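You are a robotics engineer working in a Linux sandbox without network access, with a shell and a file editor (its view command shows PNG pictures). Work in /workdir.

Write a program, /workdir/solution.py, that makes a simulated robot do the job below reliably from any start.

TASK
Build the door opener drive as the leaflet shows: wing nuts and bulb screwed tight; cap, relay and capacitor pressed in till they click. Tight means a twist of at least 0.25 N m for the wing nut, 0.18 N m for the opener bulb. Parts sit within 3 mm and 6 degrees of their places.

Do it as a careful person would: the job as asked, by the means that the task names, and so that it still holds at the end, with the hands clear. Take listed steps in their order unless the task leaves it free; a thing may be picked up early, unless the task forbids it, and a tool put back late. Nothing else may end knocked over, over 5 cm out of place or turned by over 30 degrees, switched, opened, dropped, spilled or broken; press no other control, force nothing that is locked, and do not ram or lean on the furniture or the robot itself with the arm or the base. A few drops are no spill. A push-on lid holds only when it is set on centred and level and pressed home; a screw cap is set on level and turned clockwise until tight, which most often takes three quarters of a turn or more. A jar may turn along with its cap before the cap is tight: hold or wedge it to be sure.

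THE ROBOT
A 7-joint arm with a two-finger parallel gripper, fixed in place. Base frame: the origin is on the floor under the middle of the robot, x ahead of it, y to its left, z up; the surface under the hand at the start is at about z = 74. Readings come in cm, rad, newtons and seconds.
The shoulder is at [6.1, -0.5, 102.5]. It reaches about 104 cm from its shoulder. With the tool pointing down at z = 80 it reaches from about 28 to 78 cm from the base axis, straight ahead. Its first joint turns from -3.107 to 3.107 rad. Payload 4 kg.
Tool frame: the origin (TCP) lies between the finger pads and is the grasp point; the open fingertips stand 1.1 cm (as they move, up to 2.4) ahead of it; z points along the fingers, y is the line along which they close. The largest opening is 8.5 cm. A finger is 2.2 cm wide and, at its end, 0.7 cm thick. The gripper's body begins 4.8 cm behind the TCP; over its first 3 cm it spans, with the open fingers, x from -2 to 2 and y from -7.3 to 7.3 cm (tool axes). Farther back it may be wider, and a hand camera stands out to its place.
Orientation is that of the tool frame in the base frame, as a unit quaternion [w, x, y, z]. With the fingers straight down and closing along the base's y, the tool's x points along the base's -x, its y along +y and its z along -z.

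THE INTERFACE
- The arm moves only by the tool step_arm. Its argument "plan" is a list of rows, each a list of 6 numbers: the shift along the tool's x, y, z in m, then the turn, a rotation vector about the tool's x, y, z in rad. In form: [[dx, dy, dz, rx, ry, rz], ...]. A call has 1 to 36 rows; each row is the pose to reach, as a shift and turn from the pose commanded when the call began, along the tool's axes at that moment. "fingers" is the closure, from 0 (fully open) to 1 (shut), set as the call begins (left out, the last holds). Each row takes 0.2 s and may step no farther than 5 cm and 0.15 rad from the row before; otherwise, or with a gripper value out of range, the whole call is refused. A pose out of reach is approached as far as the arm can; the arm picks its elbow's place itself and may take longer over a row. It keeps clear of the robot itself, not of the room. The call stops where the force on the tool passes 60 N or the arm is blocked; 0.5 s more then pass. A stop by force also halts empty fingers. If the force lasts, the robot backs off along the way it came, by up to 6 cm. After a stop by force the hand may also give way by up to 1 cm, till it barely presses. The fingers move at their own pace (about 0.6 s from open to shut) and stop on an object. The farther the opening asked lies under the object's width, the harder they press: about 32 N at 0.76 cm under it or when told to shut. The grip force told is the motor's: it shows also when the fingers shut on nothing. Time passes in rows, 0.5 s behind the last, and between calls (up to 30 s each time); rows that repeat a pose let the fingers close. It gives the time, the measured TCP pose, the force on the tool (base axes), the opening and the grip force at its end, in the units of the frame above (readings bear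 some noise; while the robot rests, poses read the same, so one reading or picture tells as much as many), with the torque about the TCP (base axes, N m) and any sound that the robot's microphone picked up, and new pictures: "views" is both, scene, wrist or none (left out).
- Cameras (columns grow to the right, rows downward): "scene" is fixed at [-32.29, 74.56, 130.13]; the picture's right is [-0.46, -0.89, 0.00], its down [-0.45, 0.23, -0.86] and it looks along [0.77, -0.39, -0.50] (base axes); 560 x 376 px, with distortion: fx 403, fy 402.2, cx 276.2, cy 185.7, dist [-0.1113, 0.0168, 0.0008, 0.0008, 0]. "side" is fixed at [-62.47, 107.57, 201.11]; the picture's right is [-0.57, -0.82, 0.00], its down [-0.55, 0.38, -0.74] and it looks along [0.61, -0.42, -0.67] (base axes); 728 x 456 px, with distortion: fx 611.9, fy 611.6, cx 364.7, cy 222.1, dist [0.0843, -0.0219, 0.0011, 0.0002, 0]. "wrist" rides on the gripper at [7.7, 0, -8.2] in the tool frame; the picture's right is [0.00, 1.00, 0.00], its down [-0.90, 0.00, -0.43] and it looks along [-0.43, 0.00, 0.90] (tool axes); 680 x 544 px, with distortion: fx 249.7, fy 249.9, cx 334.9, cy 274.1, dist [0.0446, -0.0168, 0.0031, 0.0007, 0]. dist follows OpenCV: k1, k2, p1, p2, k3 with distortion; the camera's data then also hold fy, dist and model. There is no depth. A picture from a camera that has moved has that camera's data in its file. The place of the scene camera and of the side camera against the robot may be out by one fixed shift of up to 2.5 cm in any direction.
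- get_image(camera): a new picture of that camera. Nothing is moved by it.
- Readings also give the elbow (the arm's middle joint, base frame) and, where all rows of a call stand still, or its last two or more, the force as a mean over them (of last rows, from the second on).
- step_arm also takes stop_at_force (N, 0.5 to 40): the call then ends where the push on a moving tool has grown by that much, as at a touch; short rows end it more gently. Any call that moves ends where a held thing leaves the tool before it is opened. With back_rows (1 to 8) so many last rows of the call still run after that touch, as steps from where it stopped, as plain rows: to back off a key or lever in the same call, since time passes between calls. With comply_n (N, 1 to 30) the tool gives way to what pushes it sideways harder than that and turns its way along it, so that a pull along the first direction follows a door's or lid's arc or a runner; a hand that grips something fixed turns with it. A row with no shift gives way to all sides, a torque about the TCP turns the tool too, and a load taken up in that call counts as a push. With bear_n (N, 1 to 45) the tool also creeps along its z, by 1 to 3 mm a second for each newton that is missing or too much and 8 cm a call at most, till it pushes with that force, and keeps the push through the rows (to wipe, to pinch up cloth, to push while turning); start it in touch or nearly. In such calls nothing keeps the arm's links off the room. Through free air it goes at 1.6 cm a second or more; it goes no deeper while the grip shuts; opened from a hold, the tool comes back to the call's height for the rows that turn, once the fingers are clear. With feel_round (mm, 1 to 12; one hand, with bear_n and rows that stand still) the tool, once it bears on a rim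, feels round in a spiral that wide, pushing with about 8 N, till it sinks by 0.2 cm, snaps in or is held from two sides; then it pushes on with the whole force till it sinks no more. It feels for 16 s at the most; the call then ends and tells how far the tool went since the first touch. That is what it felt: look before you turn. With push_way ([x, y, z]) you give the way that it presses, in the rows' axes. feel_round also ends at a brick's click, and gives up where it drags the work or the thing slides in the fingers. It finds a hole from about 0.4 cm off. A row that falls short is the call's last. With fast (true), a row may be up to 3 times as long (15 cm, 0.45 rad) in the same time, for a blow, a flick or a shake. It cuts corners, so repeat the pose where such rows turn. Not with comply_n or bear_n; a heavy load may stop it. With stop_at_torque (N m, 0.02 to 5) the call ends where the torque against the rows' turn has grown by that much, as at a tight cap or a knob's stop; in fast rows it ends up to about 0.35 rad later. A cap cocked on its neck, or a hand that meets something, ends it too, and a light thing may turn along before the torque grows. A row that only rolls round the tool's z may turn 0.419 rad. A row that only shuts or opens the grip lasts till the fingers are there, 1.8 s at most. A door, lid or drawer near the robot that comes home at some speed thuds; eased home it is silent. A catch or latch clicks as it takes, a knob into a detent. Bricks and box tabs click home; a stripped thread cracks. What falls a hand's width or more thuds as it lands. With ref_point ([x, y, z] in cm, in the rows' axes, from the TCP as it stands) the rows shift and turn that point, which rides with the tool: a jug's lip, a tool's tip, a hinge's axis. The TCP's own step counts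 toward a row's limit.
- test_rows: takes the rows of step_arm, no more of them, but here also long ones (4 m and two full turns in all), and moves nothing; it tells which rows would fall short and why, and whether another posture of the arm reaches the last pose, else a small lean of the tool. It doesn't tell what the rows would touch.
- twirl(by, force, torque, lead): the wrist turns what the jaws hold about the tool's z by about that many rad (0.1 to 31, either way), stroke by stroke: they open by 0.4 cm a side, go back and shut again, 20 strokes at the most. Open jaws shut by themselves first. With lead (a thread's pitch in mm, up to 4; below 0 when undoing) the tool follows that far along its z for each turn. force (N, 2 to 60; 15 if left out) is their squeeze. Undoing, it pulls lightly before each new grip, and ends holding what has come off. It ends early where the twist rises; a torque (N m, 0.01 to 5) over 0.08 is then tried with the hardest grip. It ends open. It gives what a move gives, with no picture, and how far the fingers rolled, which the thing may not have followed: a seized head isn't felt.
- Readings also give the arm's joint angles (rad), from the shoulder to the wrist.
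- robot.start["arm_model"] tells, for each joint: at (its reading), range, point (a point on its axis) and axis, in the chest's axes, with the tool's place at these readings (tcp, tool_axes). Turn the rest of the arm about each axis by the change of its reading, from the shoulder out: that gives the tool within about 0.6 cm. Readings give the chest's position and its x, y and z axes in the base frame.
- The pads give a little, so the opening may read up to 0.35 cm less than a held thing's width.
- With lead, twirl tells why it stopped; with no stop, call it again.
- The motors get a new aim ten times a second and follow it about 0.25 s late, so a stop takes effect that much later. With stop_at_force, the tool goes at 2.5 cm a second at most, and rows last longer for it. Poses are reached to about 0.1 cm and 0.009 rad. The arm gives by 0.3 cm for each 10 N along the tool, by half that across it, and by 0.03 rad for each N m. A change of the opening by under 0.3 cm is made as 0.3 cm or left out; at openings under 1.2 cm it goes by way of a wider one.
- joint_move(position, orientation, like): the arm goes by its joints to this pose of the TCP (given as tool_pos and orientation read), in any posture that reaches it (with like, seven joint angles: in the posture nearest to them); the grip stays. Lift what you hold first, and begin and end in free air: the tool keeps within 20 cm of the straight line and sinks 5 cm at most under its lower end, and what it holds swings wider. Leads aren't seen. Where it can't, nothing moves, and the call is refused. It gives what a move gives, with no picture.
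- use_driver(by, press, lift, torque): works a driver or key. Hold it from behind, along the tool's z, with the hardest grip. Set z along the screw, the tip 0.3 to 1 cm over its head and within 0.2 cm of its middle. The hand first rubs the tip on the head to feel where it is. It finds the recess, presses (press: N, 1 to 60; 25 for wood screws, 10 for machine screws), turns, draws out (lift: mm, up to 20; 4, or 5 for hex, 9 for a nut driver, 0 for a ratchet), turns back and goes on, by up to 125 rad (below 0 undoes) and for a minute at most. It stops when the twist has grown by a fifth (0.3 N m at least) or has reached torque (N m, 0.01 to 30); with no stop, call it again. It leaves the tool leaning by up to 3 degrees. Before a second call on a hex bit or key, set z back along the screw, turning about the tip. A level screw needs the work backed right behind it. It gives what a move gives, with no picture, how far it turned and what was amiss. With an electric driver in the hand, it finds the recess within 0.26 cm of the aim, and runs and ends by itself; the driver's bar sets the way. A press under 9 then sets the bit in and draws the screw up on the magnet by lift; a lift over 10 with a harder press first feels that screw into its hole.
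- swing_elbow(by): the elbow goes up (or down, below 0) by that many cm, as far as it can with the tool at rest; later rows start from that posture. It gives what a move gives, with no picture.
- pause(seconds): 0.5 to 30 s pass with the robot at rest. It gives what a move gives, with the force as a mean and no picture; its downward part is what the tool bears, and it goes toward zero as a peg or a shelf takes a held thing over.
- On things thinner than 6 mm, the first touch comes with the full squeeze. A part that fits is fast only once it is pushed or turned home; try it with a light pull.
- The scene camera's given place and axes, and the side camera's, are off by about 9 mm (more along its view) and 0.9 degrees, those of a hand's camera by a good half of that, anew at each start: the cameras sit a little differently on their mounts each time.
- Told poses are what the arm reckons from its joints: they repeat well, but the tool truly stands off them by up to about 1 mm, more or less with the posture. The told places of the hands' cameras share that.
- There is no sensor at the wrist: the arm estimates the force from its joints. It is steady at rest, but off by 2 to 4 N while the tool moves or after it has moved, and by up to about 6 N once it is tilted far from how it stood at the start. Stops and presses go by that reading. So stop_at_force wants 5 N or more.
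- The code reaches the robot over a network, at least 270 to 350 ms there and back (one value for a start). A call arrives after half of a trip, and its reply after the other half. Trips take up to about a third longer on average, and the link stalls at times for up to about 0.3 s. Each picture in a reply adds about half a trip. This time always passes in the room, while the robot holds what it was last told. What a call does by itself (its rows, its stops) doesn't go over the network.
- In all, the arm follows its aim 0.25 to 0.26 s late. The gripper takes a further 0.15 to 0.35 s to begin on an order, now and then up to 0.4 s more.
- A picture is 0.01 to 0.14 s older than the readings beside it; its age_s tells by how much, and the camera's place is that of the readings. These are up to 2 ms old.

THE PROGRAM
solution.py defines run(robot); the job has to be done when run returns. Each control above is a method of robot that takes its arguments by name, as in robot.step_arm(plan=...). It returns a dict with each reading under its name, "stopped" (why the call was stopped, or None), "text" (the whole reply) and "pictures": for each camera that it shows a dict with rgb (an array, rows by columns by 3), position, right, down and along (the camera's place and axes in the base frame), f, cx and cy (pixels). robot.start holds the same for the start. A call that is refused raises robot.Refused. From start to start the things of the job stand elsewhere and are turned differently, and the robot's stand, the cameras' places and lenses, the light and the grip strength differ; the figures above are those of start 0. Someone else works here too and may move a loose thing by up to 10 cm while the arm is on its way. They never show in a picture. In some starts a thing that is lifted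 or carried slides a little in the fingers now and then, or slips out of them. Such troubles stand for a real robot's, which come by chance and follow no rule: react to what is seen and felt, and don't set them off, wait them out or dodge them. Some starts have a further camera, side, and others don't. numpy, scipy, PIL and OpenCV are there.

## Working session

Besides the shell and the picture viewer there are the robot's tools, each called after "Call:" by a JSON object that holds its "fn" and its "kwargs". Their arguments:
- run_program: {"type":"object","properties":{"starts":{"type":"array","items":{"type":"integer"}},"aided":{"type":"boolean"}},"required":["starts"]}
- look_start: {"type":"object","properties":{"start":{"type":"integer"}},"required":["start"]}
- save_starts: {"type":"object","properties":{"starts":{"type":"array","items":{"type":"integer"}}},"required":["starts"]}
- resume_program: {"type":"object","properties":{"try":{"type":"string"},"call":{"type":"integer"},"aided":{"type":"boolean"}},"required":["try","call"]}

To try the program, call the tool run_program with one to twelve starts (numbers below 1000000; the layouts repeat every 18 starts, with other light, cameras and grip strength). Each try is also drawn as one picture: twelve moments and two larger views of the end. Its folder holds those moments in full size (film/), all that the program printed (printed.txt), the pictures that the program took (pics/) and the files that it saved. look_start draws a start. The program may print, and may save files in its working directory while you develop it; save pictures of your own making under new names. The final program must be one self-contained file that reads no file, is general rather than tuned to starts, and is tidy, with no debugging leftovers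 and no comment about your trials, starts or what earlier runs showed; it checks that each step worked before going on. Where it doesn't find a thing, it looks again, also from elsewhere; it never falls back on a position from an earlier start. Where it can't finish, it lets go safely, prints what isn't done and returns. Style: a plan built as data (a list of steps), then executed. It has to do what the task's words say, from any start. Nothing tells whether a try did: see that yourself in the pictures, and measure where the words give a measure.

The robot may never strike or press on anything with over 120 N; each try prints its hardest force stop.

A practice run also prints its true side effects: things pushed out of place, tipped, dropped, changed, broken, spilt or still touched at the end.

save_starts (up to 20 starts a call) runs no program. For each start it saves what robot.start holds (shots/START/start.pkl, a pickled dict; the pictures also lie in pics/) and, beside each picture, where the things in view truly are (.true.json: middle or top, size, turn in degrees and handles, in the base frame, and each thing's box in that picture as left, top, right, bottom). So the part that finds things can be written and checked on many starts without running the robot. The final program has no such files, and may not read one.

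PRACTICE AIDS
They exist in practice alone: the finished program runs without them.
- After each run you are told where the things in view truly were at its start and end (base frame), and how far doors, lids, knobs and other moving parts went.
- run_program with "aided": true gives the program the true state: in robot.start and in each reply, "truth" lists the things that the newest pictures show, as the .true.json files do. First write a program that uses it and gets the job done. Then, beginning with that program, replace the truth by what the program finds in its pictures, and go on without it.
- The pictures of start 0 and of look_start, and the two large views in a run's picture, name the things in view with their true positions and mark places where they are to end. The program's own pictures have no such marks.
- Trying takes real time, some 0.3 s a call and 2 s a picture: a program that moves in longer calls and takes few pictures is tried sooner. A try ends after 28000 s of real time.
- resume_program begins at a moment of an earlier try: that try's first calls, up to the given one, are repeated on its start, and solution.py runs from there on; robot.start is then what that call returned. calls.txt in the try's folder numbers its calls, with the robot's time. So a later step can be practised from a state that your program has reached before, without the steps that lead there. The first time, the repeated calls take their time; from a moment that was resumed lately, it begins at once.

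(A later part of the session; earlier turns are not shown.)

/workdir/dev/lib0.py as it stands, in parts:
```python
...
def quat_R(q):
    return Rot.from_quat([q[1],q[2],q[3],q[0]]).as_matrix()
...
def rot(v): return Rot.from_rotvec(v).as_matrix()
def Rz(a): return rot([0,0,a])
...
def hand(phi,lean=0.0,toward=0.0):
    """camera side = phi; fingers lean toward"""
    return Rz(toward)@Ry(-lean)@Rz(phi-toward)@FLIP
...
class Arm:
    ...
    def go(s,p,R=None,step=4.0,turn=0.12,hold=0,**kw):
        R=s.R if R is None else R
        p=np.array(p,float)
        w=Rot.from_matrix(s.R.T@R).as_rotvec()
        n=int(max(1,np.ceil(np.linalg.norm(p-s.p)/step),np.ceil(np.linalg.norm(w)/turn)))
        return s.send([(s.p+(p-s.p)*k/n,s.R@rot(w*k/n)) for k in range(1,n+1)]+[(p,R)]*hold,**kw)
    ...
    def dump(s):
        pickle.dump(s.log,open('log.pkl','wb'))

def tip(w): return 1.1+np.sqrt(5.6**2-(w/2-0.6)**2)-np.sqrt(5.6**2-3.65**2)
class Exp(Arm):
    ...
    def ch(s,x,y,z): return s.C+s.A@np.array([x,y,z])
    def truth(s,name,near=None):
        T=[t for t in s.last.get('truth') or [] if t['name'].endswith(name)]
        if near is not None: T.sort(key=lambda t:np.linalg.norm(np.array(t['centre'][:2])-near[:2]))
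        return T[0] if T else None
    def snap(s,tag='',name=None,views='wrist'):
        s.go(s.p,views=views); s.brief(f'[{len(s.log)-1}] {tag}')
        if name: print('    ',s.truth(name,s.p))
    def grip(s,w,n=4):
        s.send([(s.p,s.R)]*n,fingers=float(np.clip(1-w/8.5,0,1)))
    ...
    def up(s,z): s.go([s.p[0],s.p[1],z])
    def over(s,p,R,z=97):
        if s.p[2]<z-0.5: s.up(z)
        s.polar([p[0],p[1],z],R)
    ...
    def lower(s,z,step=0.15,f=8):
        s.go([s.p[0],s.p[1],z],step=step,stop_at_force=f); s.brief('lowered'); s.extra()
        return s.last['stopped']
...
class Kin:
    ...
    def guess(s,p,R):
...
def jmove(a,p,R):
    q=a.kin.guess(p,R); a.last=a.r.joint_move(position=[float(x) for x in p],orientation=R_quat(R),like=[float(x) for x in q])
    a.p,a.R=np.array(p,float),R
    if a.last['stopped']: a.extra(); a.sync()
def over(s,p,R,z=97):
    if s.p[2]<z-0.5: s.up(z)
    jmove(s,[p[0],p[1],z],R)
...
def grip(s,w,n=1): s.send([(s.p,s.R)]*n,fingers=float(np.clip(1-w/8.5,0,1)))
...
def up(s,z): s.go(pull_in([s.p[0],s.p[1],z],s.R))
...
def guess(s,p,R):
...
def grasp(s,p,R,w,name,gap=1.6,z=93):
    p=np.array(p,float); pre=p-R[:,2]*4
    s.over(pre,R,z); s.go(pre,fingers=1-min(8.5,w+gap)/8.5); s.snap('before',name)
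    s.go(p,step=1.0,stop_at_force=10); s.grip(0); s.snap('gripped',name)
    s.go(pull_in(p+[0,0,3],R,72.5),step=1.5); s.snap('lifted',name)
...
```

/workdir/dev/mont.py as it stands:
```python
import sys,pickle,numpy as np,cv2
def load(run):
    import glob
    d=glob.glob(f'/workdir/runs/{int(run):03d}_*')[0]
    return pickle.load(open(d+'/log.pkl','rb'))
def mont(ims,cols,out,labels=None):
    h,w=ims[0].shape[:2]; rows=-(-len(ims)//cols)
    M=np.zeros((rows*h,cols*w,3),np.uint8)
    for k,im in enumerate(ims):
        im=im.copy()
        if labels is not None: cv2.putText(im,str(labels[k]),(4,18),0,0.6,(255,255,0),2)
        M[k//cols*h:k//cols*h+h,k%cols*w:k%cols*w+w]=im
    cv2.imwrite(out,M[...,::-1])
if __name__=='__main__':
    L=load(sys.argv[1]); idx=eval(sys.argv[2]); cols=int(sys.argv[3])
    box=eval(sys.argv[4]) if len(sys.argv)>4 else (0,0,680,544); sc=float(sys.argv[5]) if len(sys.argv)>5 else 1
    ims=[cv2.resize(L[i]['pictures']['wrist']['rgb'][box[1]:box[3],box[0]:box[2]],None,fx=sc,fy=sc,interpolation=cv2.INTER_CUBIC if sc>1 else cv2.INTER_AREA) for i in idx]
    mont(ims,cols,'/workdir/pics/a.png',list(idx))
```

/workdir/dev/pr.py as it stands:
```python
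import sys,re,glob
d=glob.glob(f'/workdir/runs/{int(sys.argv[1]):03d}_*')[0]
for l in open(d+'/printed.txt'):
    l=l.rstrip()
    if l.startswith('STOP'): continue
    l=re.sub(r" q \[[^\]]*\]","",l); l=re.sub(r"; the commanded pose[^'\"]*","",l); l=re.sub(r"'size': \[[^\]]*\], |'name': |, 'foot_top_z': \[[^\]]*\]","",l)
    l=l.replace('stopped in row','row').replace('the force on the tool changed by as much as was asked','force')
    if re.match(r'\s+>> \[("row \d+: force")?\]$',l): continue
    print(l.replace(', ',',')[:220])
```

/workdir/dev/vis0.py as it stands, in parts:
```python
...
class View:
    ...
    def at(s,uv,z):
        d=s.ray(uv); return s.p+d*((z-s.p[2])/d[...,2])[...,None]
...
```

View /workdir/pics/a.png

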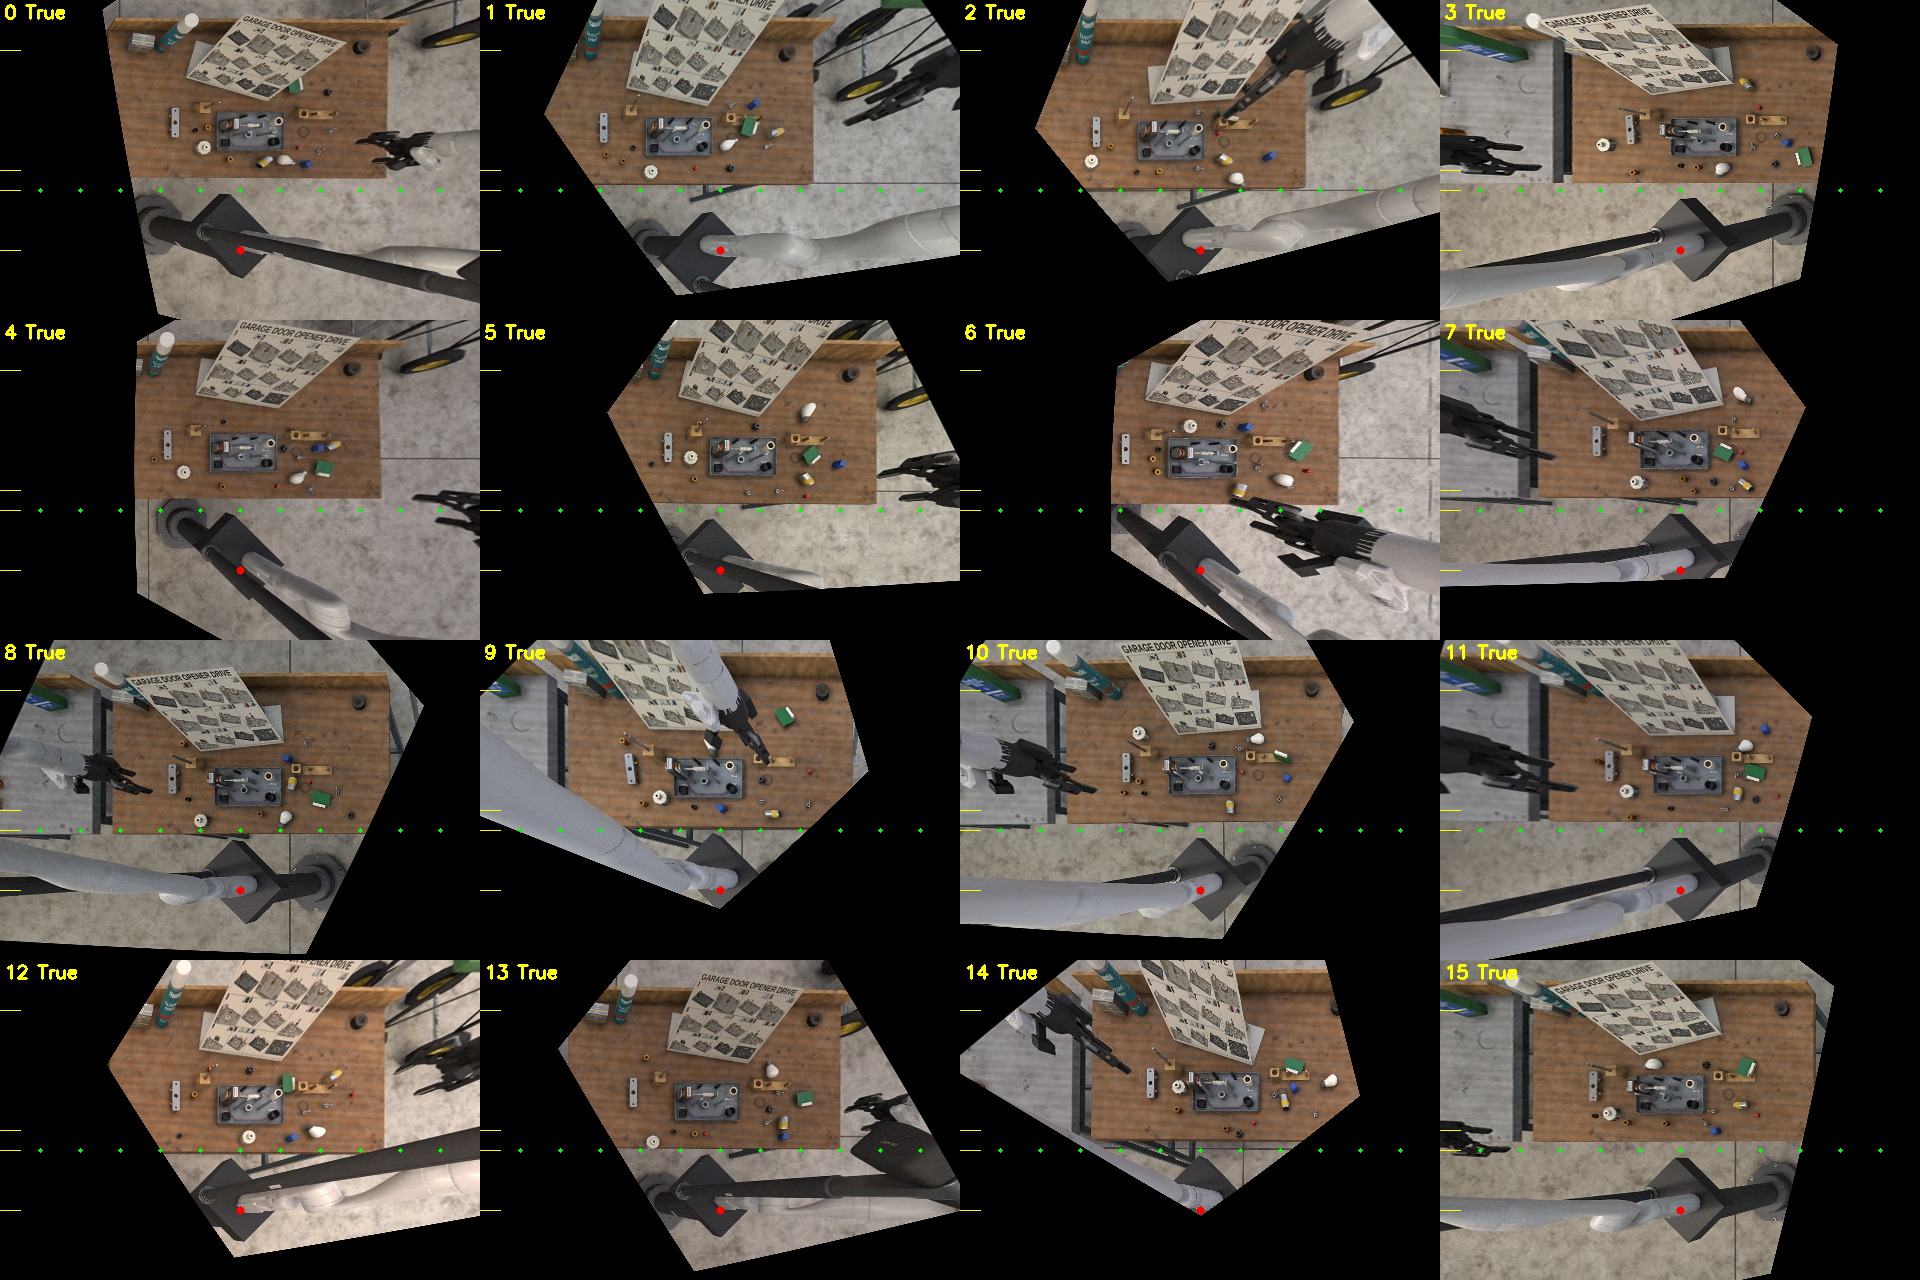

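```bash
cd /workdir; cat > solution.py <<'E'
exec(open('/workdir/dev/lib0.py').read())
def run(robot):
    a=Exp(robot); D=np.radians; a.kin=Kin(pickle.load(open('/workdir/shots/5/start.pkl','rb')))
    U=lambda t:np.array([np.cos(D(t)),np.sin(D(t)),0]); ez=np.array([0,0,1.])
    def touch(tag,R,z0,xy,w):
        p=np.array([*xy,74+z0]); a.up(90) if a.p[2]<88 else None
        jmove(a,p+ez*10,R); a.go(p,fingers=1-w/8.5,hold=3); f0=np.array(a.last['contact_force']); t0=np.array(a.last['torque'])
        a.go(p-ez*z0,step=0.15,stop_at_force=10); z1=a.last['tool_pos'][2]
        a.go(a.p-ez*0.25,hold=4); r=a.last; f=np.array(r['contact_force'])-f0; t=np.array(r['torque'])-t0
        z2=r['tool_pos'][2]; Rm=quat_R(r['orientation'])
        print(tag,'w',r['width'],'z',round(z1-74,2),round(z2-74,2),'F',f.round(1),'lever',(np.cross(ez,t)/f[2]*100).round(1),'up in tool',Rm[2].round(3),flush=True)
        a.go(p+ez*3)
    xy=(16,45)
    for w in (8.5,6,4,2,0): touch('tip',hand(D(60)),3.2,xy,w)
    for l in (30,45,55,62,68,74,80,88): touch(f'lean {l}',hand(D(-10),D(l),D(-10)),3.5 if l<65 else 6.5,xy,6)
    for l in (30,40,50): touch(f'cam down {l}',hand(D(190),D(l),D(20)),4 if l<35 else 7,xy,6)
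    for w in (8.5,3):
      for l in (25,40,55): touch(f'side {l}',hand(D(110),D(l),D(20)),6 if l<35 else 7,xy,w)
    a.up(90)
E
```

```text
(no output)
```

Call:
{"fn": "resume_program", "kwargs": {"try": "011_start5", "call": 411}}

```text
start 5: the program crashed; ended at 961 s after 56 calls; force stops 0; side effects: none; picture: runs/013_start5/film.png
truly, at the start (base frame, cm): flanged bearing middle [22.7, 43.0, 75.0], turned 102.0 degrees; flanged bearing middle [43.1, 60.5, 75.0], turned -41.0 degrees; drive shaft middle [37.8, 59.0, 80.4], turned -45.0 degrees; nylon gear middle [28.7, 51.8, 75.6], turned 19.0 degrees; shaft spacer middle [13.2, 63.2, 74.6], turned 59.0 degrees; bearing bridge middle [24.4, 63.3, 75.3], turned 45.0 degrees; chain sprocket middle [63.9, 39.8, 74.8], turned 45.0 degrees; control board middle [73.3, 10.0, 74.8], turned -6.0 degrees; wing nut middle [48.7, 9.3, 75.0], turned 137.0 degrees; wing nut middle [37.7, 18.6, 75.0], turned 130.0 degrees; shaft cap middle [57.2, -2.8, 74.8], turned 69.0 degrees; motor capacitor middle [62.1, 4.1, 75.7], turned -97.0 degrees; motor relay middle [79.3, -2.5, 75.5], turned -159.0 degrees; opener bulb middle [85.3, 26.9, 75.9], turned 171.0 degrees
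truly, at the end (base frame, cm): flanged bearing middle [45.8, 33.6, 82.4], turned -26.0 degrees; nylon gear middle [45.8, 33.6, 78.5], turned 37.0 degrees; shaft spacer middle [45.8, 33.6, 80.7], turned 43.0 degrees; bearing bridge middle [45.8, 33.6, 82.2], turned 135.0 degrees; chain sprocket middle [45.8, 33.7, 84.3], turned 35.0 degrees; control board middle [60.3, 8.1, 74.8], turned -19.0 degrees; wing nut middle [49.9, 29.6, 83.6], turned 141.0 degrees; wing nut middle [41.7, 37.8, 83.6], turned 147.0 degrees; shaft cap middle [45.8, 33.6, 86.0], turned 145.0 degrees; motor capacitor middle [52.5, 22.2, 77.5], turned -64.0 degrees; motor relay middle [35.4, 38.4, 76.5], turned -45.0 degrees; opener bulb middle [85.3, 26.9, 75.9], turned 171.0 degrees; opener chassis middle [48.1, 33.9, 78.6], turned -45.0 degrees
he force on the tool changed by as much as was asked; the commanded pose now lies on the row's line, as far along as the tool got []
tip w 2.04 z 2.31 2.31 F [-1.2 -1.1  4.6] lever [ 2.4 -2.2  0. ] up in tool [-0.004  0.002 -1.   ]
STOP stopped in row 11: the force on the tool changed by as much as was asked; the commanded pose now lies on the row's line, as far along as the tool got []
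tip w 0.0 z 2.3 2.3 F [-1.7 -1.7  6.2] lever [ 3.4  0.  -0. ] up in tool [-0.001  0.002 -1.   ]
STOP stopped in row 15: the force on the tool changed by as much as was asked; the commanded pose now lies on the row's line, as far along as the tool got []
lean 30 w 6.05 z 2.12 2.11 F [0.  0.2 6.5] lever [-1.1 -2.5  0. ] up in tool [ 0.502  0.003 -0.865]
STOP stopped in row 14: the force on the tool changed by as much as was asked; the commanded pose now lies on the row's line, as far along as the tool got []
lean 45 w 6.05 z 2.07 2.06 F [-2.7  0.1  6.8] lever [ 0.9 -3.4  0. ] up in tool [ 0.71   0.001 -0.705]
STOP stopped in row 16: the force on the tool changed by as much as was asked; the commanded pose now lies on the row's line, as far along as the tool got []
lean 55 w 6.05 z 1.94 1.94 F [-0.2 -2.8  6.5] lever [ 1.1  0.  -0. ] up in tool [ 0.822  0.001 -0.57 ]
STOP stopped in row 16: the force on the tool changed by as much as was asked; the commanded pose now lies on the row's line, as far along as the tool got []
lean 62 w 6.05 z 1.81 1.81 F [ 0.3 -1.2  4.1] lever [ 0.7 -0.2  0. ] up in tool [ 0.886  0.003 -0.465]
Traceback (most recent call last):
  File "solution.py", line 15, in run
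    for l in (30,45,55,62,68,74,80,88): touch(f'lean {l}',hand(D(-10),D(l),D(-10)),3.5 if l<65 else 6.5,xy,6)
                                        ~~~~~^^^^^^^^^^^^^^^^^^^^^^^^^^^^^^^^^^^^^^^^^^^^^^^^^^^^^^^^^^^^^^^^
  File "solution.py", line 7, in touch
    jmove(a,p+ez*10,R); a.go(p,fingers=1-w/8.5,hold=3); f0=np.array(a.last['contact_force']); t0=np.array(a.last['torque'])
    ~~~~~^^^^^^^^^^^^^
  File "<string>", line 138, in jmove
Refused: it found no way there; nothing moved
```

```bash
cd /workdir; grep -v STOP runs/013*/printed.txt
```

```text
tip w 8.57 z 0.99 0.99 F [-1.5 -2.7  6.5] lever [ 1.5 -0.5  0. ] up in tool [-0.001  0.002 -1.   ]
tip w 6.05 z 1.78 1.77 F [ 0.3 -1.7  5.8] lever [-0.9 -2.4  0. ] up in tool [-0.001  0.002 -1.   ]
tip w 4.03 z 2.14 2.14 F [-0.9 -1.1  5.7] lever [-0.5 -5.1  0. ] up in tool [-0.001  0.002 -1.   ]
tip w 2.04 z 2.31 2.31 F [-1.2 -1.1  4.6] lever [ 2.4 -2.2  0. ] up in tool [-0.004  0.002 -1.   ]
tip w 0.0 z 2.3 2.3 F [-1.7 -1.7  6.2] lever [ 3.4  0.  -0. ] up in tool [-0.001  0.002 -1.   ]
lean 30 w 6.05 z 2.12 2.11 F [0.  0.2 6.5] lever [-1.1 -2.5  0. ] up in tool [ 0.502  0.003 -0.865]
lean 45 w 6.05 z 2.07 2.06 F [-2.7  0.1  6.8] lever [ 0.9 -3.4  0. ] up in tool [ 0.71   0.001 -0.705]
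lean 55 w 6.05 z 1.94 1.94 F [-0.2 -2.8  6.5] lever [ 1.1  0.  -0. ] up in tool [ 0.822  0.001 -0.57 ]
lean 62 w 6.05 z 1.81 1.81 F [ 0.3 -1.2  4.1] lever [ 0.7 -0.2  0. ] up in tool [ 0.886  0.003 -0.465]
Traceback (most recent call last):
  File "solution.py", line 15, in run
    for l in (30,45,55,62,68,74,80,88): touch(f'lean {l}',hand(D(-10),D(l),D(-10)),3.5 if l<65 else 6.5,xy,6)
                                        ~~~~~^^^^^^^^^^^^^^^^^^^^^^^^^^^^^^^^^^^^^^^^^^^^^^^^^^^^^^^^^^^^^^^^
  File "solution.py", line 7, in touch
    jmove(a,p+ez*10,R); a.go(p,fingers=1-w/8.5,hold=3); f0=np.array(a.last['contact_force']); t0=np.array(a.last['torque'])
    ~~~~~^^^^^^^^^^^^^
  File "<string>", line 138, in jmove
Refused: it found no way there; nothing moved
```

```bash
cd /workdir; python3 - <<'E'
s=open('solution.py').read()
s=s.replace("    for w in (8.5,6,4,2,0): touch('tip',hand(D(60)),3.2,xy,w)\n","")
s=s.replace("jmove(a,p+ez*10,R);","print(a.kin.guess(p+ez*10,R).round(2))\n        try: jmove(a,p+ez*10,R)\n        except Exception as e: print(e); return\n       ")
s=s.replace("for l in (30,45,55,62,68,74,80,88): touch(f'lean {l}',hand(D(-10),D(l),D(-10)),3.5 if l<65 else 6.5,xy,6)","for l in (66,70,74,80,88): touch(f'lean {l}',hand(D(45),D(l),D(45)),4.5 if l<75 else 6.5,(76,1),6)")
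open('solution.py','w').write(s)
E
cat solution.py
```

```text
exec(open('/workdir/dev/lib0.py').read())
def run(robot):
    a=Exp(robot); D=np.radians; a.kin=Kin(pickle.load(open('/workdir/shots/5/start.pkl','rb')))
    U=lambda t:np.array([np.cos(D(t)),np.sin(D(t)),0]); ez=np.array([0,0,1.])
    def touch(tag,R,z0,xy,w):
        p=np.array([*xy,74+z0]); a.up(90) if a.p[2]<88 else None
        print(a.kin.guess(p+ez*10,R).round(2))
        try: jmove(a,p+ez*10,R)
        except Exception as e: print(e); return
        a.go(p,fingers=1-w/8.5,hold=3); f0=np.array(a.last['contact_force']); t0=np.array(a.last['torque'])
        a.go(p-ez*z0,step=0.15,stop_at_force=10); z1=a.last['tool_pos'][2]
        a.go(a.p-ez*0.25,hold=4); r=a.last; f=np.array(r['contact_force'])-f0; t=np.array(r['torque'])-t0
        z2=r['tool_pos'][2]; Rm=quat_R(r['orientation'])
        print(tag,'w',r['width'],'z',round(z1-74,2),round(z2-74,2),'F',f.round(1),'lever',(np.cross(ez,t)/f[2]*100).round(1),'up in tool',Rm[2].round(3),flush=True)
        a.go(p+ez*3)
    xy=(16,45)
    for l in (66,70,74,80,88): touch(f'lean {l}',hand(D(45),D(l),D(45)),4.5 if l<75 else 6.5,(76,1),6)
    for l in (30,40,50): touch(f'cam down {l}',hand(D(190),D(l),D(20)),4 if l<35 else 7,xy,6)
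    for w in (8.5,3):
      for l in (25,40,55): touch(f'side {l}',hand(D(110),D(l),D(20)),6 if l<35 else 7,xy,w)
    a.up(90)
```

Call:
{"fn": "resume_program", "kwargs": {"try": "011_start5", "call": 411}}

```text
start 5: the program ran to its end; ended at 969 s after 56 calls; force stops 0; side effects: none; picture: runs/014_start5/film.png
truly, at the start (base frame, cm): flanged bearing middle [22.7, 43.0, 75.0], turned 102.0 degrees; flanged bearing middle [43.1, 60.5, 75.0], turned -41.0 degrees; drive shaft middle [37.8, 59.0, 80.4], turned -45.0 degrees; nylon gear middle [28.7, 51.8, 75.6], turned 19.0 degrees; shaft spacer middle [13.2, 63.2, 74.6], turned 59.0 degrees; bearing bridge middle [24.4, 63.3, 75.3], turned 45.0 degrees; chain sprocket middle [63.9, 39.8, 74.8], turned 45.0 degrees; control board middle [73.3, 10.0, 74.8], turned -6.0 degrees; wing nut middle [48.7, 9.3, 75.0], turned 137.0 degrees; wing nut middle [37.7, 18.6, 75.0], turned 130.0 degrees; shaft cap middle [57.2, -2.8, 74.8], turned 69.0 degrees; motor capacitor middle [62.1, 4.1, 75.7], turned -97.0 degrees; motor relay middle [79.3, -2.5, 75.5], turned -159.0 degrees; opener bulb middle [85.3, 26.9, 75.9], turned 171.0 degrees
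truly, at the end (base frame, cm): flanged bearing middle [45.0, 33.5, 82.4], turned -38.0 degrees; nylon gear middle [45.0, 33.5, 78.5], turned -50.0 degrees; shaft spacer middle [45.0, 33.5, 80.7], turned -39.0 degrees; bearing bridge middle [45.0, 33.5, 82.2], turned 133.0 degrees; chain sprocket middle [45.0, 33.4, 84.3], turned -44.0 degrees; control board middle [60.3, 8.1, 74.8], turned -19.0 degrees; wing nut middle [49.0, 29.4, 83.6], turned 140.0 degrees; wing nut middle [41.0, 37.7, 83.6], turned 146.0 degrees; shaft cap middle [45.0, 33.5, 86.0], turned 67.0 degrees; motor capacitor middle [51.5, 21.9, 77.5], turned -65.0 degrees; motor relay middle [34.7, 38.5, 76.5], turned -46.0 degrees; opener bulb middle [85.3, 26.9, 75.9], turned 171.0 degrees; opener chassis middle [47.3, 33.7, 78.6], turned -46.0 degrees
anged by as much as was asked; the commanded pose now lies on the row's line, as far along as the tool got []
lean 70 w 6.05 z 2.0 1.97 F [1.2 0.2 4.9] lever [-6.5 -3.9  0. ] up in tool [ 0.936 -0.002 -0.353]
[-0.39  1.04  0.    1.54 -1.76  1.13  2.57]
STOP stopped in row 18: the force on the tool changed by as much as was asked; the commanded pose now lies on the row's line, as far along as the tool got []
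lean 74 w 6.05 z 2.58 2.63 F [-1.6 -1.7  6. ] lever [-5.2 -5.8  0. ] up in tool [ 0.958 -0.002 -0.287]
[-0.4   1.06  0.    1.55 -1.82  1.23  2.62]
STOP stopped in row 25: the force on the tool changed by as much as was asked; the commanded pose now lies on the row's line, as far along as the tool got []
lean 80 w 6.05 z 3.6 3.6 F [ 0.6 -0.6  5.9] lever [-9.3 -4.6  0. ] up in tool [ 0.983 -0.003 -0.186]
[-0.41  1.15  0.    1.53 -1.9   1.37  2.7 ]
STOP stopped in row 17: the force on the tool changed by as much as was asked; the commanded pose now lies on the row's line, as far along as the tool got []
lean 88 w 6.05 z 4.89 4.87 F [0.6 1.5 3.9] lever [-7.4 -7.7  0. ] up in tool [ 0.999  0.    -0.044]
[1.68 0.5  0.   1.96 0.82 0.72 0.99]
STOP stopped in row 16: the force on the tool changed by as much as was asked; the commanded pose now lies on the row's line, as far along as the tool got []
cam down 30 w 6.08 z 2.37 2.37 F [-1.8 -1.5  8.1] lever [ 2.7 -1.7  0. ] up in tool [-0.496  0.085 -0.864]
[1.79 0.49 0.   1.99 1.   0.86 0.76]
it found no way there; nothing moved
[1.89 0.57 0.   2.03 1.18 0.97 0.49]
it found no way there; nothing moved
[ 1.63  0.45  0.    1.91  0.63  0.75 -0.17]
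STOP stopped in row 28: the force on the tool changed by as much as was asked; the commanded pose now lies on the row's line, as far along as the tool got []
side 25 w 8.6 z 2.5 2.39 F [-3.7 -3.7  7.8] lever [-4.2 -1.4  0. ] up in tool [-0.002  0.411 -0.911]
[ 1.79  0.49  0.    1.99  1.    0.86 -0.64]
it found no way there; nothing moved
[ 1.93  0.62  0.    2.05  1.25  1.04 -1.01]
it found no way there; nothing moved
[ 1.63  0.45  0.    1.91  0.63  0.75 -0.17]
STOP stopped in row 26: the force on the tool changed by as much as was asked; the commanded pose now lies on the row's line, as far along as the tool got []
side 25 w 3.0 z 2.85 2.82 F [-0.5 -1.8  5.8] lever [-4.1 -2.6  0. ] up in tool [ 0.003  0.417 -0.909]
[ 1.79  0.49  0.    1.99  1.    0.86 -0.64]
it found no way there; nothing moved
[ 1.93  0.62  0.    2.05  1.25  1.04 -1.01]
it found no way there; nothing moved
```

```bash
cd /workdir; grep -v STOP runs/014*/printed.txt
```

```text
[-0.36  0.97  0.    1.53 -1.64  0.99  2.43]
lean 66 w 6.05 z 1.72 1.72 F [0.5 0.6 3.2] lever [-2.5  4.7  0. ] up in tool [ 0.915 -0.003 -0.404]
[-0.38  1.    0.    1.54 -1.71  1.06  2.51]
lean 70 w 6.05 z 2.0 1.97 F [1.2 0.2 4.9] lever [-6.5 -3.9  0. ] up in tool [ 0.936 -0.002 -0.353]
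[-0.39  1.04  0.    1.54 -1.76  1.13  2.57]
lean 74 w 6.05 z 2.58 2.63 F [-1.6 -1.7  6. ] lever [-5.2 -5.8  0. ] up in tool [ 0.958 -0.002 -0.287]
[-0.4   1.06  0.    1.55 -1.82  1.23  2.62]
lean 80 w 6.05 z 3.6 3.6 F [ 0.6 -0.6  5.9] lever [-9.3 -4.6  0. ] up in tool [ 0.983 -0.003 -0.186]
[-0.41  1.15  0.    1.53 -1.9   1.37  2.7 ]
lean 88 w 6.05 z 4.89 4.87 F [0.6 1.5 3.9] lever [-7.4 -7.7  0. ] up in tool [ 0.999  0.    -0.044]
[1.68 0.5  0.   1.96 0.82 0.72 0.99]
cam down 30 w 6.08 z 2.37 2.37 F [-1.8 -1.5  8.1] lever [ 2.7 -1.7  0. ] up in tool [-0.496  0.085 -0.864]
[1.79 0.49 0.   1.99 1.   0.86 0.76]
it found no way there; nothing moved
[1.89 0.57 0.   2.03 1.18 0.97 0.49]
it found no way there; nothing moved
[ 1.63  0.45  0.    1.91  0.63  0.75 -0.17]
side 25 w 8.6 z 2.5 2.39 F [-3.7 -3.7  7.8] lever [-4.2 -1.4  0. ] up in tool [-0.002  0.411 -0.911]
[ 1.79  0.49  0.    1.99  1.    0.86 -0.64]
it found no way there; nothing moved
[ 1.93  0.62  0.    2.05  1.25  1.04 -1.01]
it found no way there; nothing moved
[ 1.63  0.45  0.    1.91  0.63  0.75 -0.17]
side 25 w 3.0 z 2.85 2.82 F [-0.5 -1.8  5.8] lever [-4.1 -2.6  0. ] up in tool [ 0.003  0.417 -0.909]
[ 1.79  0.49  0.    1.99  1.    0.86 -0.64]
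it found no way there; nothing moved
[ 1.93  0.62  0.    2.05  1.25  1.04 -1.01]
it found no way there; nothing moved
```

View /workdir/runs/014_start5/film.png

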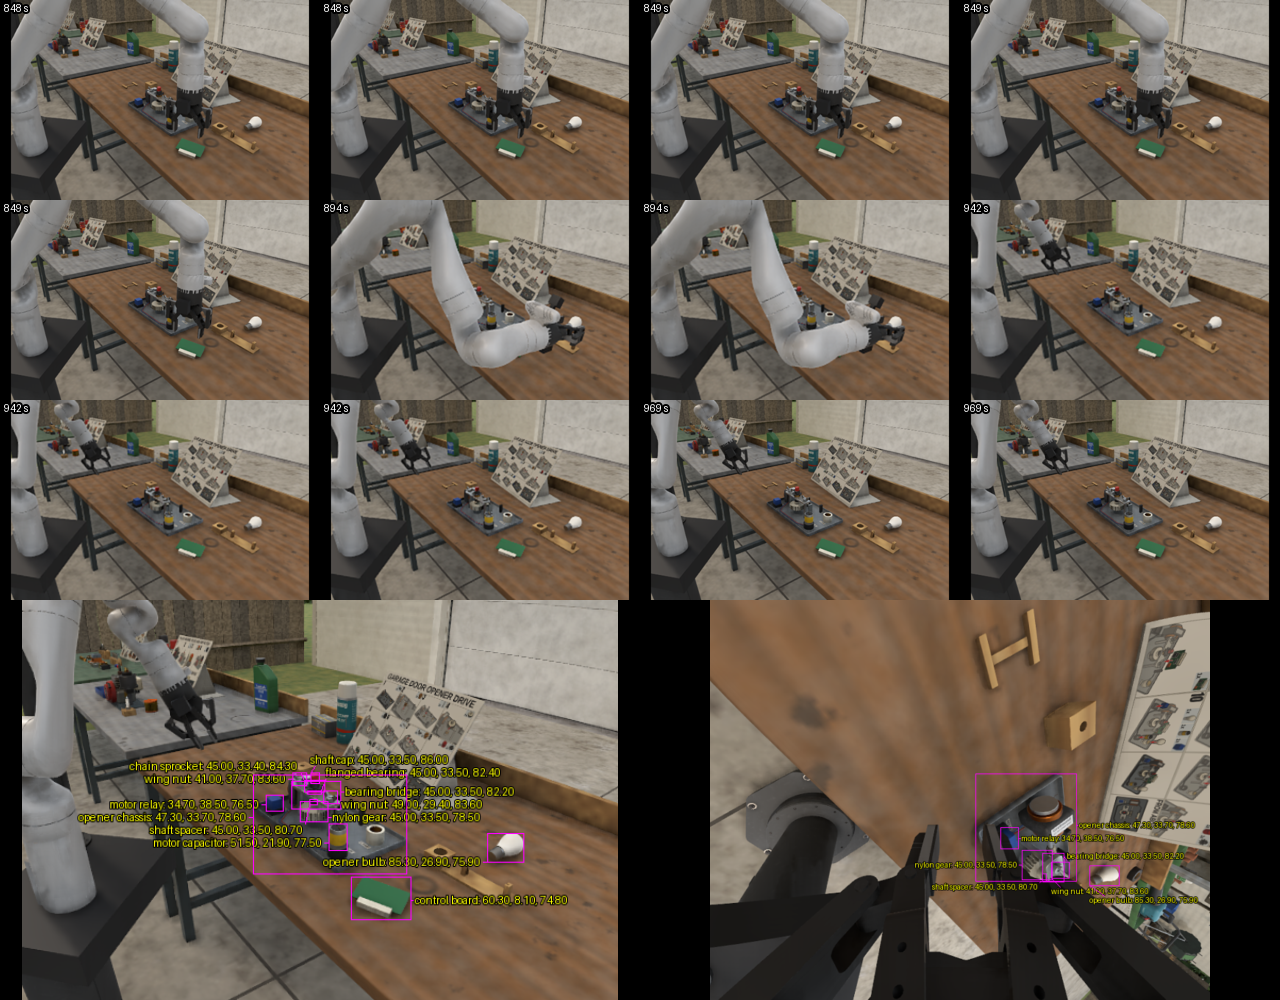

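```bash
cd /workdir; tail -58 runs/014*/calls.txt | tr '\n' ';'; ls runs/014*
```

```text
404 836.3 s step_arm;405 839.1 s joint_move;406 840.5 s step_arm;407 843.7 s step_arm;408 844.6 s step_arm;409 846.2 s step_arm;410 847.7 s step_arm;411 848.7 s step_arm;412 850.1 s step_arm;413 855.8 s joint_move;414 857.8 s step_arm;415 863.5 s step_arm;416 865.2 s step_arm;417 866.4 s step_arm;418 867.8 s step_arm;419 869.1 s joint_move;420 871.1 s step_arm;421 876.4 s step_arm;422 878.1 s step_arm;423 879.3 s step_arm;424 880.7 s step_arm;425 881.9 s joint_move;426 883.9 s step_arm;427 888.3 s step_arm;428 890.0 s step_arm;429 891.2 s step_arm;430 892.7 s step_arm;431 894.0 s joint_move;432 896.0 s step_arm;433 901.8 s step_arm;434 903.6 s step_arm;435 904.7 s step_arm;436 905.9 s step_arm;437 907.3 s joint_move;438 909.3 s step_arm;439 913.4 s step_arm;440 915.1 s step_arm;441 916.3 s step_arm;442 917.5 s step_arm;443 926.5 s joint_move;444 928.4 s step_arm;445 932.4 s step_arm;446 934.2 s step_arm;447 935.3 s step_arm;448 936.7 s step_arm;449 941.6 s joint_move;450 943.6 s step_arm;451 950.0 s step_arm;452 951.8 s step_arm;453 953.0 s step_arm;454 954.1 s step_arm;455 955.7 s joint_move;456 957.7 s step_arm;457 963.6 s step_arm;458 965.4 s step_arm;459 966.6 s step_arm;460 967.8 s step_arm;461 969.3 s step_arm;calls.txt
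film
film.png
pics
printed.txt
solution.py
```

```bash
cd /workdir/dev; cat > t8.py <<'E'
from vis0 import *
m=pickle.load(open('m4.pkl','rb')); print(m)
L=load(12); v=View(L[5]['pictures']['wrist'],np.array(m[:6]) if not isinstance(m,dict) else np.zeros(6))
g=v.rgb.astype(int); 
for x in (20,100,180,480,560,660):
    c=g[300:345,x]; d=(c[:,0]-c[:,2]); k=np.argmax(d[:-2]-d[2:])+1+300
    P=v.at(np.array([x,k],float),74.); print(x,k,((P[0]-P[1])/2**.5).round(2),((P[0]+P[1])/2**.5).round(2))
E
python3 t8.py; cd ..; cat > solution.py <<'E'
exec(open('/workdir/dev/lib0.py').read())
def run(robot):
    a=Exp(robot); D=np.radians; a.kin=Kin(pickle.load(open('/workdir/shots/5/start.pkl','rb')))
    U=lambda t:np.array([np.cos(D(t)),np.sin(D(t)),0]); ez=np.array([0,0,1.])
    tb=lambda x,y,z=0:U(-45)*x+U(45)*y+ez*(74+z)
    u=U(-109); c=np.array([60.3,8.1,74.0]); R=hand(D(71))
    p=c+u*3.75+ez*(0.3+tip(6.1))
    a.grasp(p,R,6.1,'board',gap=1.7,z=84)
    T=Rz(D(-135+109)); c2=tb(42,34+2.5+3.5); q=c2+T@(p-c)
    a.over(q,T@R,82); a.go(q+[0,0,1.5]); a.lower(q[2]); a.snap('down','board'); a.grip(7.5); a.up(84); a.snap('staged','board',views='both')
    t=a.truth('board'); c=np.array([*t['centre'][:2],74]); y=t['yaw']; u=U(y-90)
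    R=hand(D(y+90),D(88),D(y+90)); p=c+u*2.75+ez*1.3-R[:,2]*tip(6.1); pre=p-R[:,2]*4
    print(a.kin.guess(p,R).round(2))
    jmove(a,pre+ez*10,R); a.go(pre+ez*0.3,fingers=1-7.7/8.5,stop_at_force=10); a.snap('before','board',views='both')
    a.go(p,step=0.5,stop_at_force=10); a.snap('at','board',views='both'); a.grip(0); a.snap('gripped','board'); a.go(p+ez*3,step=1); a.snap('lifted','board'); a.up(95)
    T=Rz(D(-135-(y-90)))@rot(np.cross(u,ez)*D(95)); print((T@R).round(2))
    cb=c+ez*0.8
    q=a.ch(-0.05,6.97,4.0+3.5+1.0)+T@(p-cb)
    print(a.kin.guess(q,T@R))
    jmove(a,np.array([55,10,100.]),Rz(-0.6)@T@R)
    a.over(q,T@R,97); a.snap('high','board',views='both'); a.go(q+ez*1.5); a.go(q,step=0.5); a.snap('above','board',views='both')
    a.dump()
E
```

```text
[-0.20886569  0.19788865  0.08711127  0.0014076  -0.00688787  0.00373575]
20 327 -43.91 35.07
100 326 -30.47 35.01
180 324 -17.08 35.19
480 322 34.02 35.13
560 322 47.12 35.23
660 322 63.63 35.26
```

```bash
cd /workdir; sed -i 's/34+2.5+3.5/35.1+2.5+3.5/' solution.py
```

```text
(no output)
```

Call:
{"fn": "resume_program", "kwargs": {"try": "011_start5", "call": 411, "aided": true}}

```text
start 5: the program ran to its end; ended at 914 s after 32 calls; force stops 0; side effects: do board is still touched; picture: runs/015_start5/film.png
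truly, at the start (base frame, cm): flanged bearing middle [22.7, 43.0, 75.0], turned 102.0 degrees; flanged bearing middle [43.1, 60.5, 75.0], turned -41.0 degrees; drive shaft middle [37.8, 59.0, 80.4], turned -45.0 degrees; nylon gear middle [28.7, 51.8, 75.6], turned 19.0 degrees; shaft spacer middle [13.2, 63.2, 74.6], turned 59.0 degrees; bearing bridge middle [24.4, 63.3, 75.3], turned 45.0 degrees; chain sprocket middle [63.9, 39.8, 74.8], turned 45.0 degrees; control board middle [73.3, 10.0, 74.8], turned -6.0 degrees; wing nut middle [48.7, 9.3, 75.0], turned 137.0 degrees; wing nut middle [37.7, 18.6, 75.0], turned 130.0 degrees; shaft cap middle [57.2, -2.8, 74.8], turned 69.0 degrees; motor capacitor middle [62.1, 4.1, 75.7], turned -97.0 degrees; motor relay middle [79.3, -2.5, 75.5], turned -159.0 degrees; opener bulb middle [85.3, 26.9, 75.9], turned 171.0 degrees
truly, at the end (base frame, cm): flanged bearing middle [45.8, 33.6, 82.4], turned -26.0 degrees; nylon gear middle [45.8, 33.6, 78.5], turned 37.0 degrees; shaft spacer middle [45.8, 33.6, 80.7], turned 43.0 degrees; bearing bridge middle [45.8, 33.6, 82.2], turned 135.0 degrees; chain sprocket middle [45.8, 33.7, 84.3], turned 35.0 degrees; control board middle [53.3, 39.0, 82.3], turned -51.0 degrees; wing nut middle [49.9, 29.6, 83.6], turned 141.0 degrees; wing nut middle [41.7, 37.8, 83.6], turned 147.0 degrees; shaft cap middle [45.8, 33.6, 86.0], turned 145.0 degrees; motor capacitor middle [52.5, 22.2, 77.5], turned -64.0 degrees; motor relay middle [35.4, 38.4, 76.5], turned -45.0 degrees; opener bulb middle [85.3, 26.9, 75.9], turned 171.0 degrees; opener chassis middle [48.1, 33.9, 78.6], turned -45.0 degrees; leaflet middle [66.0, 65.1, 87.3], turned -59.0 degrees
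d', 'centre': [59.0, -0.6, 74.8], 'size': [9.0, 1.9, 7.0], 'yaw': -43.0, 'tilt': 96, 'foot_top_z': [73.2, 76.5]}
[4] staged t 871.6 p [56.09, -3.31, 84.02] err [-0.02 -0.02  0.02] F [-0.2, -0.3, -1.4] T [-0.2, -0.1, 0.02] w 7.53 0.1 q [-0.08, 0.675, -0.019, 1.6, 0.016, 0.867, 0.843] 
     {'name': 'control board', 'centre': [59.0, -0.6, 74.8], 'size': [9.0, 1.9, 7.0], 'yaw': -43.0, 'tilt': 95, 'foot_top_z': [73.2, 76.5]}
[-0.75  1.45  0.    1.78 -1.58  1.54 -3.06]
[5] before t 884.9 p [53.15, -6.92, 75.84] err [ 0.04 -0.    0.03] F [-1.7, -0.8, 0.9] T [-0.21, 0.13, 0.01] w 7.84 0.0 q [-1.246, 1.555, -0.518, 1.773, -1.114, 0.993, 3.068] 
     {'name': 'control board', 'centre': [59.0, -0.6, 74.8], 'size': [9.0, 1.9, 7.0], 'yaw': -43.0, 'tilt': 95, 'foot_top_z': [73.2, 76.5]}
[6] at t 888.8 p [55.79, -4.01, 75.38] err [-0.05 -0.02  0.01] F [-0.7, -1.6, 1.5] T [-0.49, 0.03, 0.05] w 7.84 0.0 q [-1.232, 1.627, -0.637, 1.768, -1.112, 0.855, 3.072] 
     {'name': 'control board', 'centre': [59.0, -0.6, 74.8], 'size': [9.0, 1.9, 7.0], 'yaw': -43.0, 'tilt': 95, 'foot_top_z': [73.2, 76.5]}
[7] gripped t 891.9 p [55.79, -4.02, 75.37] err [-0.05 -0.03  0.  ] F [-0.6, -1.5, 1.6] T [-0.48, 0.04, 0.04] w 6.08 40.7 q [-1.232, 1.627, -0.637, 1.768, -1.112, 0.855, 3.072] 
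     {'name': 'control board', 'centre': [59.2, -0.6, 74.8], 'size': [9.0, 1.9, 7.0], 'yaw': -42.0, 'tilt': 95, 'foot_top_z': [73.2, 76.5]}
[8] lifted t 894.4 p [55.79, -3.98, 78.32] err [-0.05  0.01 -0.05] F [-2.0, -0.5, -0.1] T [-0.27, 0.04, -0.16] w 6.08 40.0 q [-1.29, 1.609, -0.733, 1.822, -1.058, 0.761, 3.011] 
     {'name': 'control board', 'centre': [59.2, -0.6, 77.8], 'size': [9.0, 1.9, 7.0], 'yaw': -42.0, 'tilt': 95, 'foot_top_z': [76.1, 79.4]}
[[ 0.7   0.71 -0.09]
 [ 0.7  -0.71 -0.09]
 [-0.12  0.   -0.99]]
[0.69844013 0.99275701 0.         0.8256145  0.01066875 1.4449442
 0.08497389]
[9] high t 909.2 p [53.65, 39.56, 97.02] err [-0.01 -0.03  0.02] F [0.4, -2.3, -1.4] T [0.25, 0.02, 0.13] w 6.08 39.3 q [0.693, 0.944, -0.009, 0.606, 0.017, 1.707, 0.086] 
     {'name': 'control board', 'centre': [53.2, 39.0, 92.3], 'size': [9.0, 1.9, 7.0], 'yaw': -51.0, 'tilt': 1, 'foot_top_z': [88.7, 95.8]}
[10] above t 913.2 p [53.68, 39.57, 87.06] err [ 0.02 -0.02 -0.01] F [0.3, -1.3, -2.7] T [0.21, 0.14, -0.01] w 6.08 39.9 q [0.691, 0.993, -0.014, 0.827, 0.023, 1.443, 0.08] 
     {'name': 'control board', 'centre': [53.3, 39.0, 82.3], 'size': [9.0, 1.9, 7.0], 'yaw': -51.0, 'tilt': 1, 'foot_top_z': [78.7, 85.9]}
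```

```bash
cd /workdir; python3 dev/pr.py 15; cat > dev/ws.py <<'E'
import sys; sys.path.insert(0,'/workdir/dev')
from mont import *
L=load(sys.argv[1]); idx=eval(sys.argv[2]); ims=[L[i]['pictures']['wrist']['rgb'] for i in idx]
box=eval(sys.argv[3]) if len(sys.argv)>3 else (130,60,470,332)
for i in idx:
    if 'scene' in L[i]['pictures']:
        s=L[i]['pictures']['scene']['rgb']; ims.append(cv2.resize(s[box[1]:box[3],box[0]:box[2]],(680,544),interpolation=cv2.INTER_CUBIC))
mont(ims,3,'/workdir/pics/a.png')
E
python3 dev/ws.py 15 "[6,8,10]"
```

```text
[0] before t 852.4 p [59.09,4.54,80.24] err [ 0.01 -0.01  0.05] F [0.2,-1.0,-1.4] T [0.11,0.03,0.01] w 7.84 0.0
     {'control board','centre': [60.3,8.1,74.8],'yaw': -19.0,'tilt': 95}
[1] gripped t 857.8 p [59.04,4.52,76.24] err [-0.04 -0.03  0.05] F [-1.2,-1.3,-0.4] T [0.24,-0.1,0.1] w 6.08 40.1
     {'control board','centre': [60.4,8.1,74.8],'yaw': -17.0,'tilt': 97}
[2] lifted t 860.1 p [59.07,4.53,79.22] err [-0.01 -0.02  0.03] F [-0.5,-1.6,-1.7] T [0.06,0.0,-0.05] w 6.08 39.3
     {'control board','centre': [60.4,8.1,77.8],'yaw': -17.0,'tilt': 96}
lowered t 867.0 p [56.17,-3.32,76.27] err [ 0.06 -0.03  0.08] F [0.5,-0.5,1.1] T [0.06,0.11,0.15] w 6.08 39.7
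[3] down t 868.0 p [56.16,-3.32,76.27] err [ 0.05 -0.03  0.08] F [0.7,-0.4,1.3] T [0.07,0.11,0.17] w 6.08 40.2
     {'control board','centre': [59.0,-0.6,74.8],'yaw': -43.0,'tilt': 96}
[4] staged t 871.6 p [56.09,-3.31,84.02] err [-0.02 -0.02  0.02] F [-0.2,-0.3,-1.4] T [-0.2,-0.1,0.02] w 7.53 0.1
     {'control board','centre': [59.0,-0.6,74.8],'yaw': -43.0,'tilt': 95}
[-0.75  1.45  0.    1.78 -1.58  1.54 -3.06]
[5] before t 884.9 p [53.15,-6.92,75.84] err [ 0.04 -0.    0.03] F [-1.7,-0.8,0.9] T [-0.21,0.13,0.01] w 7.84 0.0
     {'control board','centre': [59.0,-0.6,74.8],'yaw': -43.0,'tilt': 95}
[6] at t 888.8 p [55.79,-4.01,75.38] err [-0.05 -0.02  0.01] F [-0.7,-1.6,1.5] T [-0.49,0.03,0.05] w 7.84 0.0
     {'control board','centre': [59.0,-0.6,74.8],'yaw': -43.0,'tilt': 95}
[7] gripped t 891.9 p [55.79,-4.02,75.37] err [-0.05 -0.03  0.  ] F [-0.6,-1.5,1.6] T [-0.48,0.04,0.04] w 6.08 40.7
     {'control board','centre': [59.2,-0.6,74.8],'yaw': -42.0,'tilt': 95}
[8] lifted t 894.4 p [55.79,-3.98,78.32] err [-0.05  0.01 -0.05] F [-2.0,-0.5,-0.1] T [-0.27,0.04,-0.16] w 6.08 40.0
     {'control board','centre': [59.2,-0.6,77.8],'yaw': -42.0,'tilt': 95}
[[ 0.7   0.71 -0.09]
 [ 0.7  -0.71 -0.09]
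 [-0.12  0.   -0.99]]
[0.69844013 0.99275701 0.         0.8256145  0.01066875 1.4449442
 0.08497389]
[9] high t 909.2 p [53.65,39.56,97.02] err [-0.01 -0.03  0.02] F [0.4,-2.3,-1.4] T [0.25,0.02,0.13] w 6.08 39.3
     {'control board','centre': [53.2,39.0,92.3],'yaw': -51.0,'tilt': 1}
[10] above t 913.2 p [53.68,39.57,87.06] err [ 0.02 -0.02 -0.01] F [0.3,-1.3,-2.7] T [0.21,0.14,-0.01] w 6.08 39.9
     {'control board','centre': [53.3,39.0,82.3],'yaw': -51.0,'tilt': 1}
```

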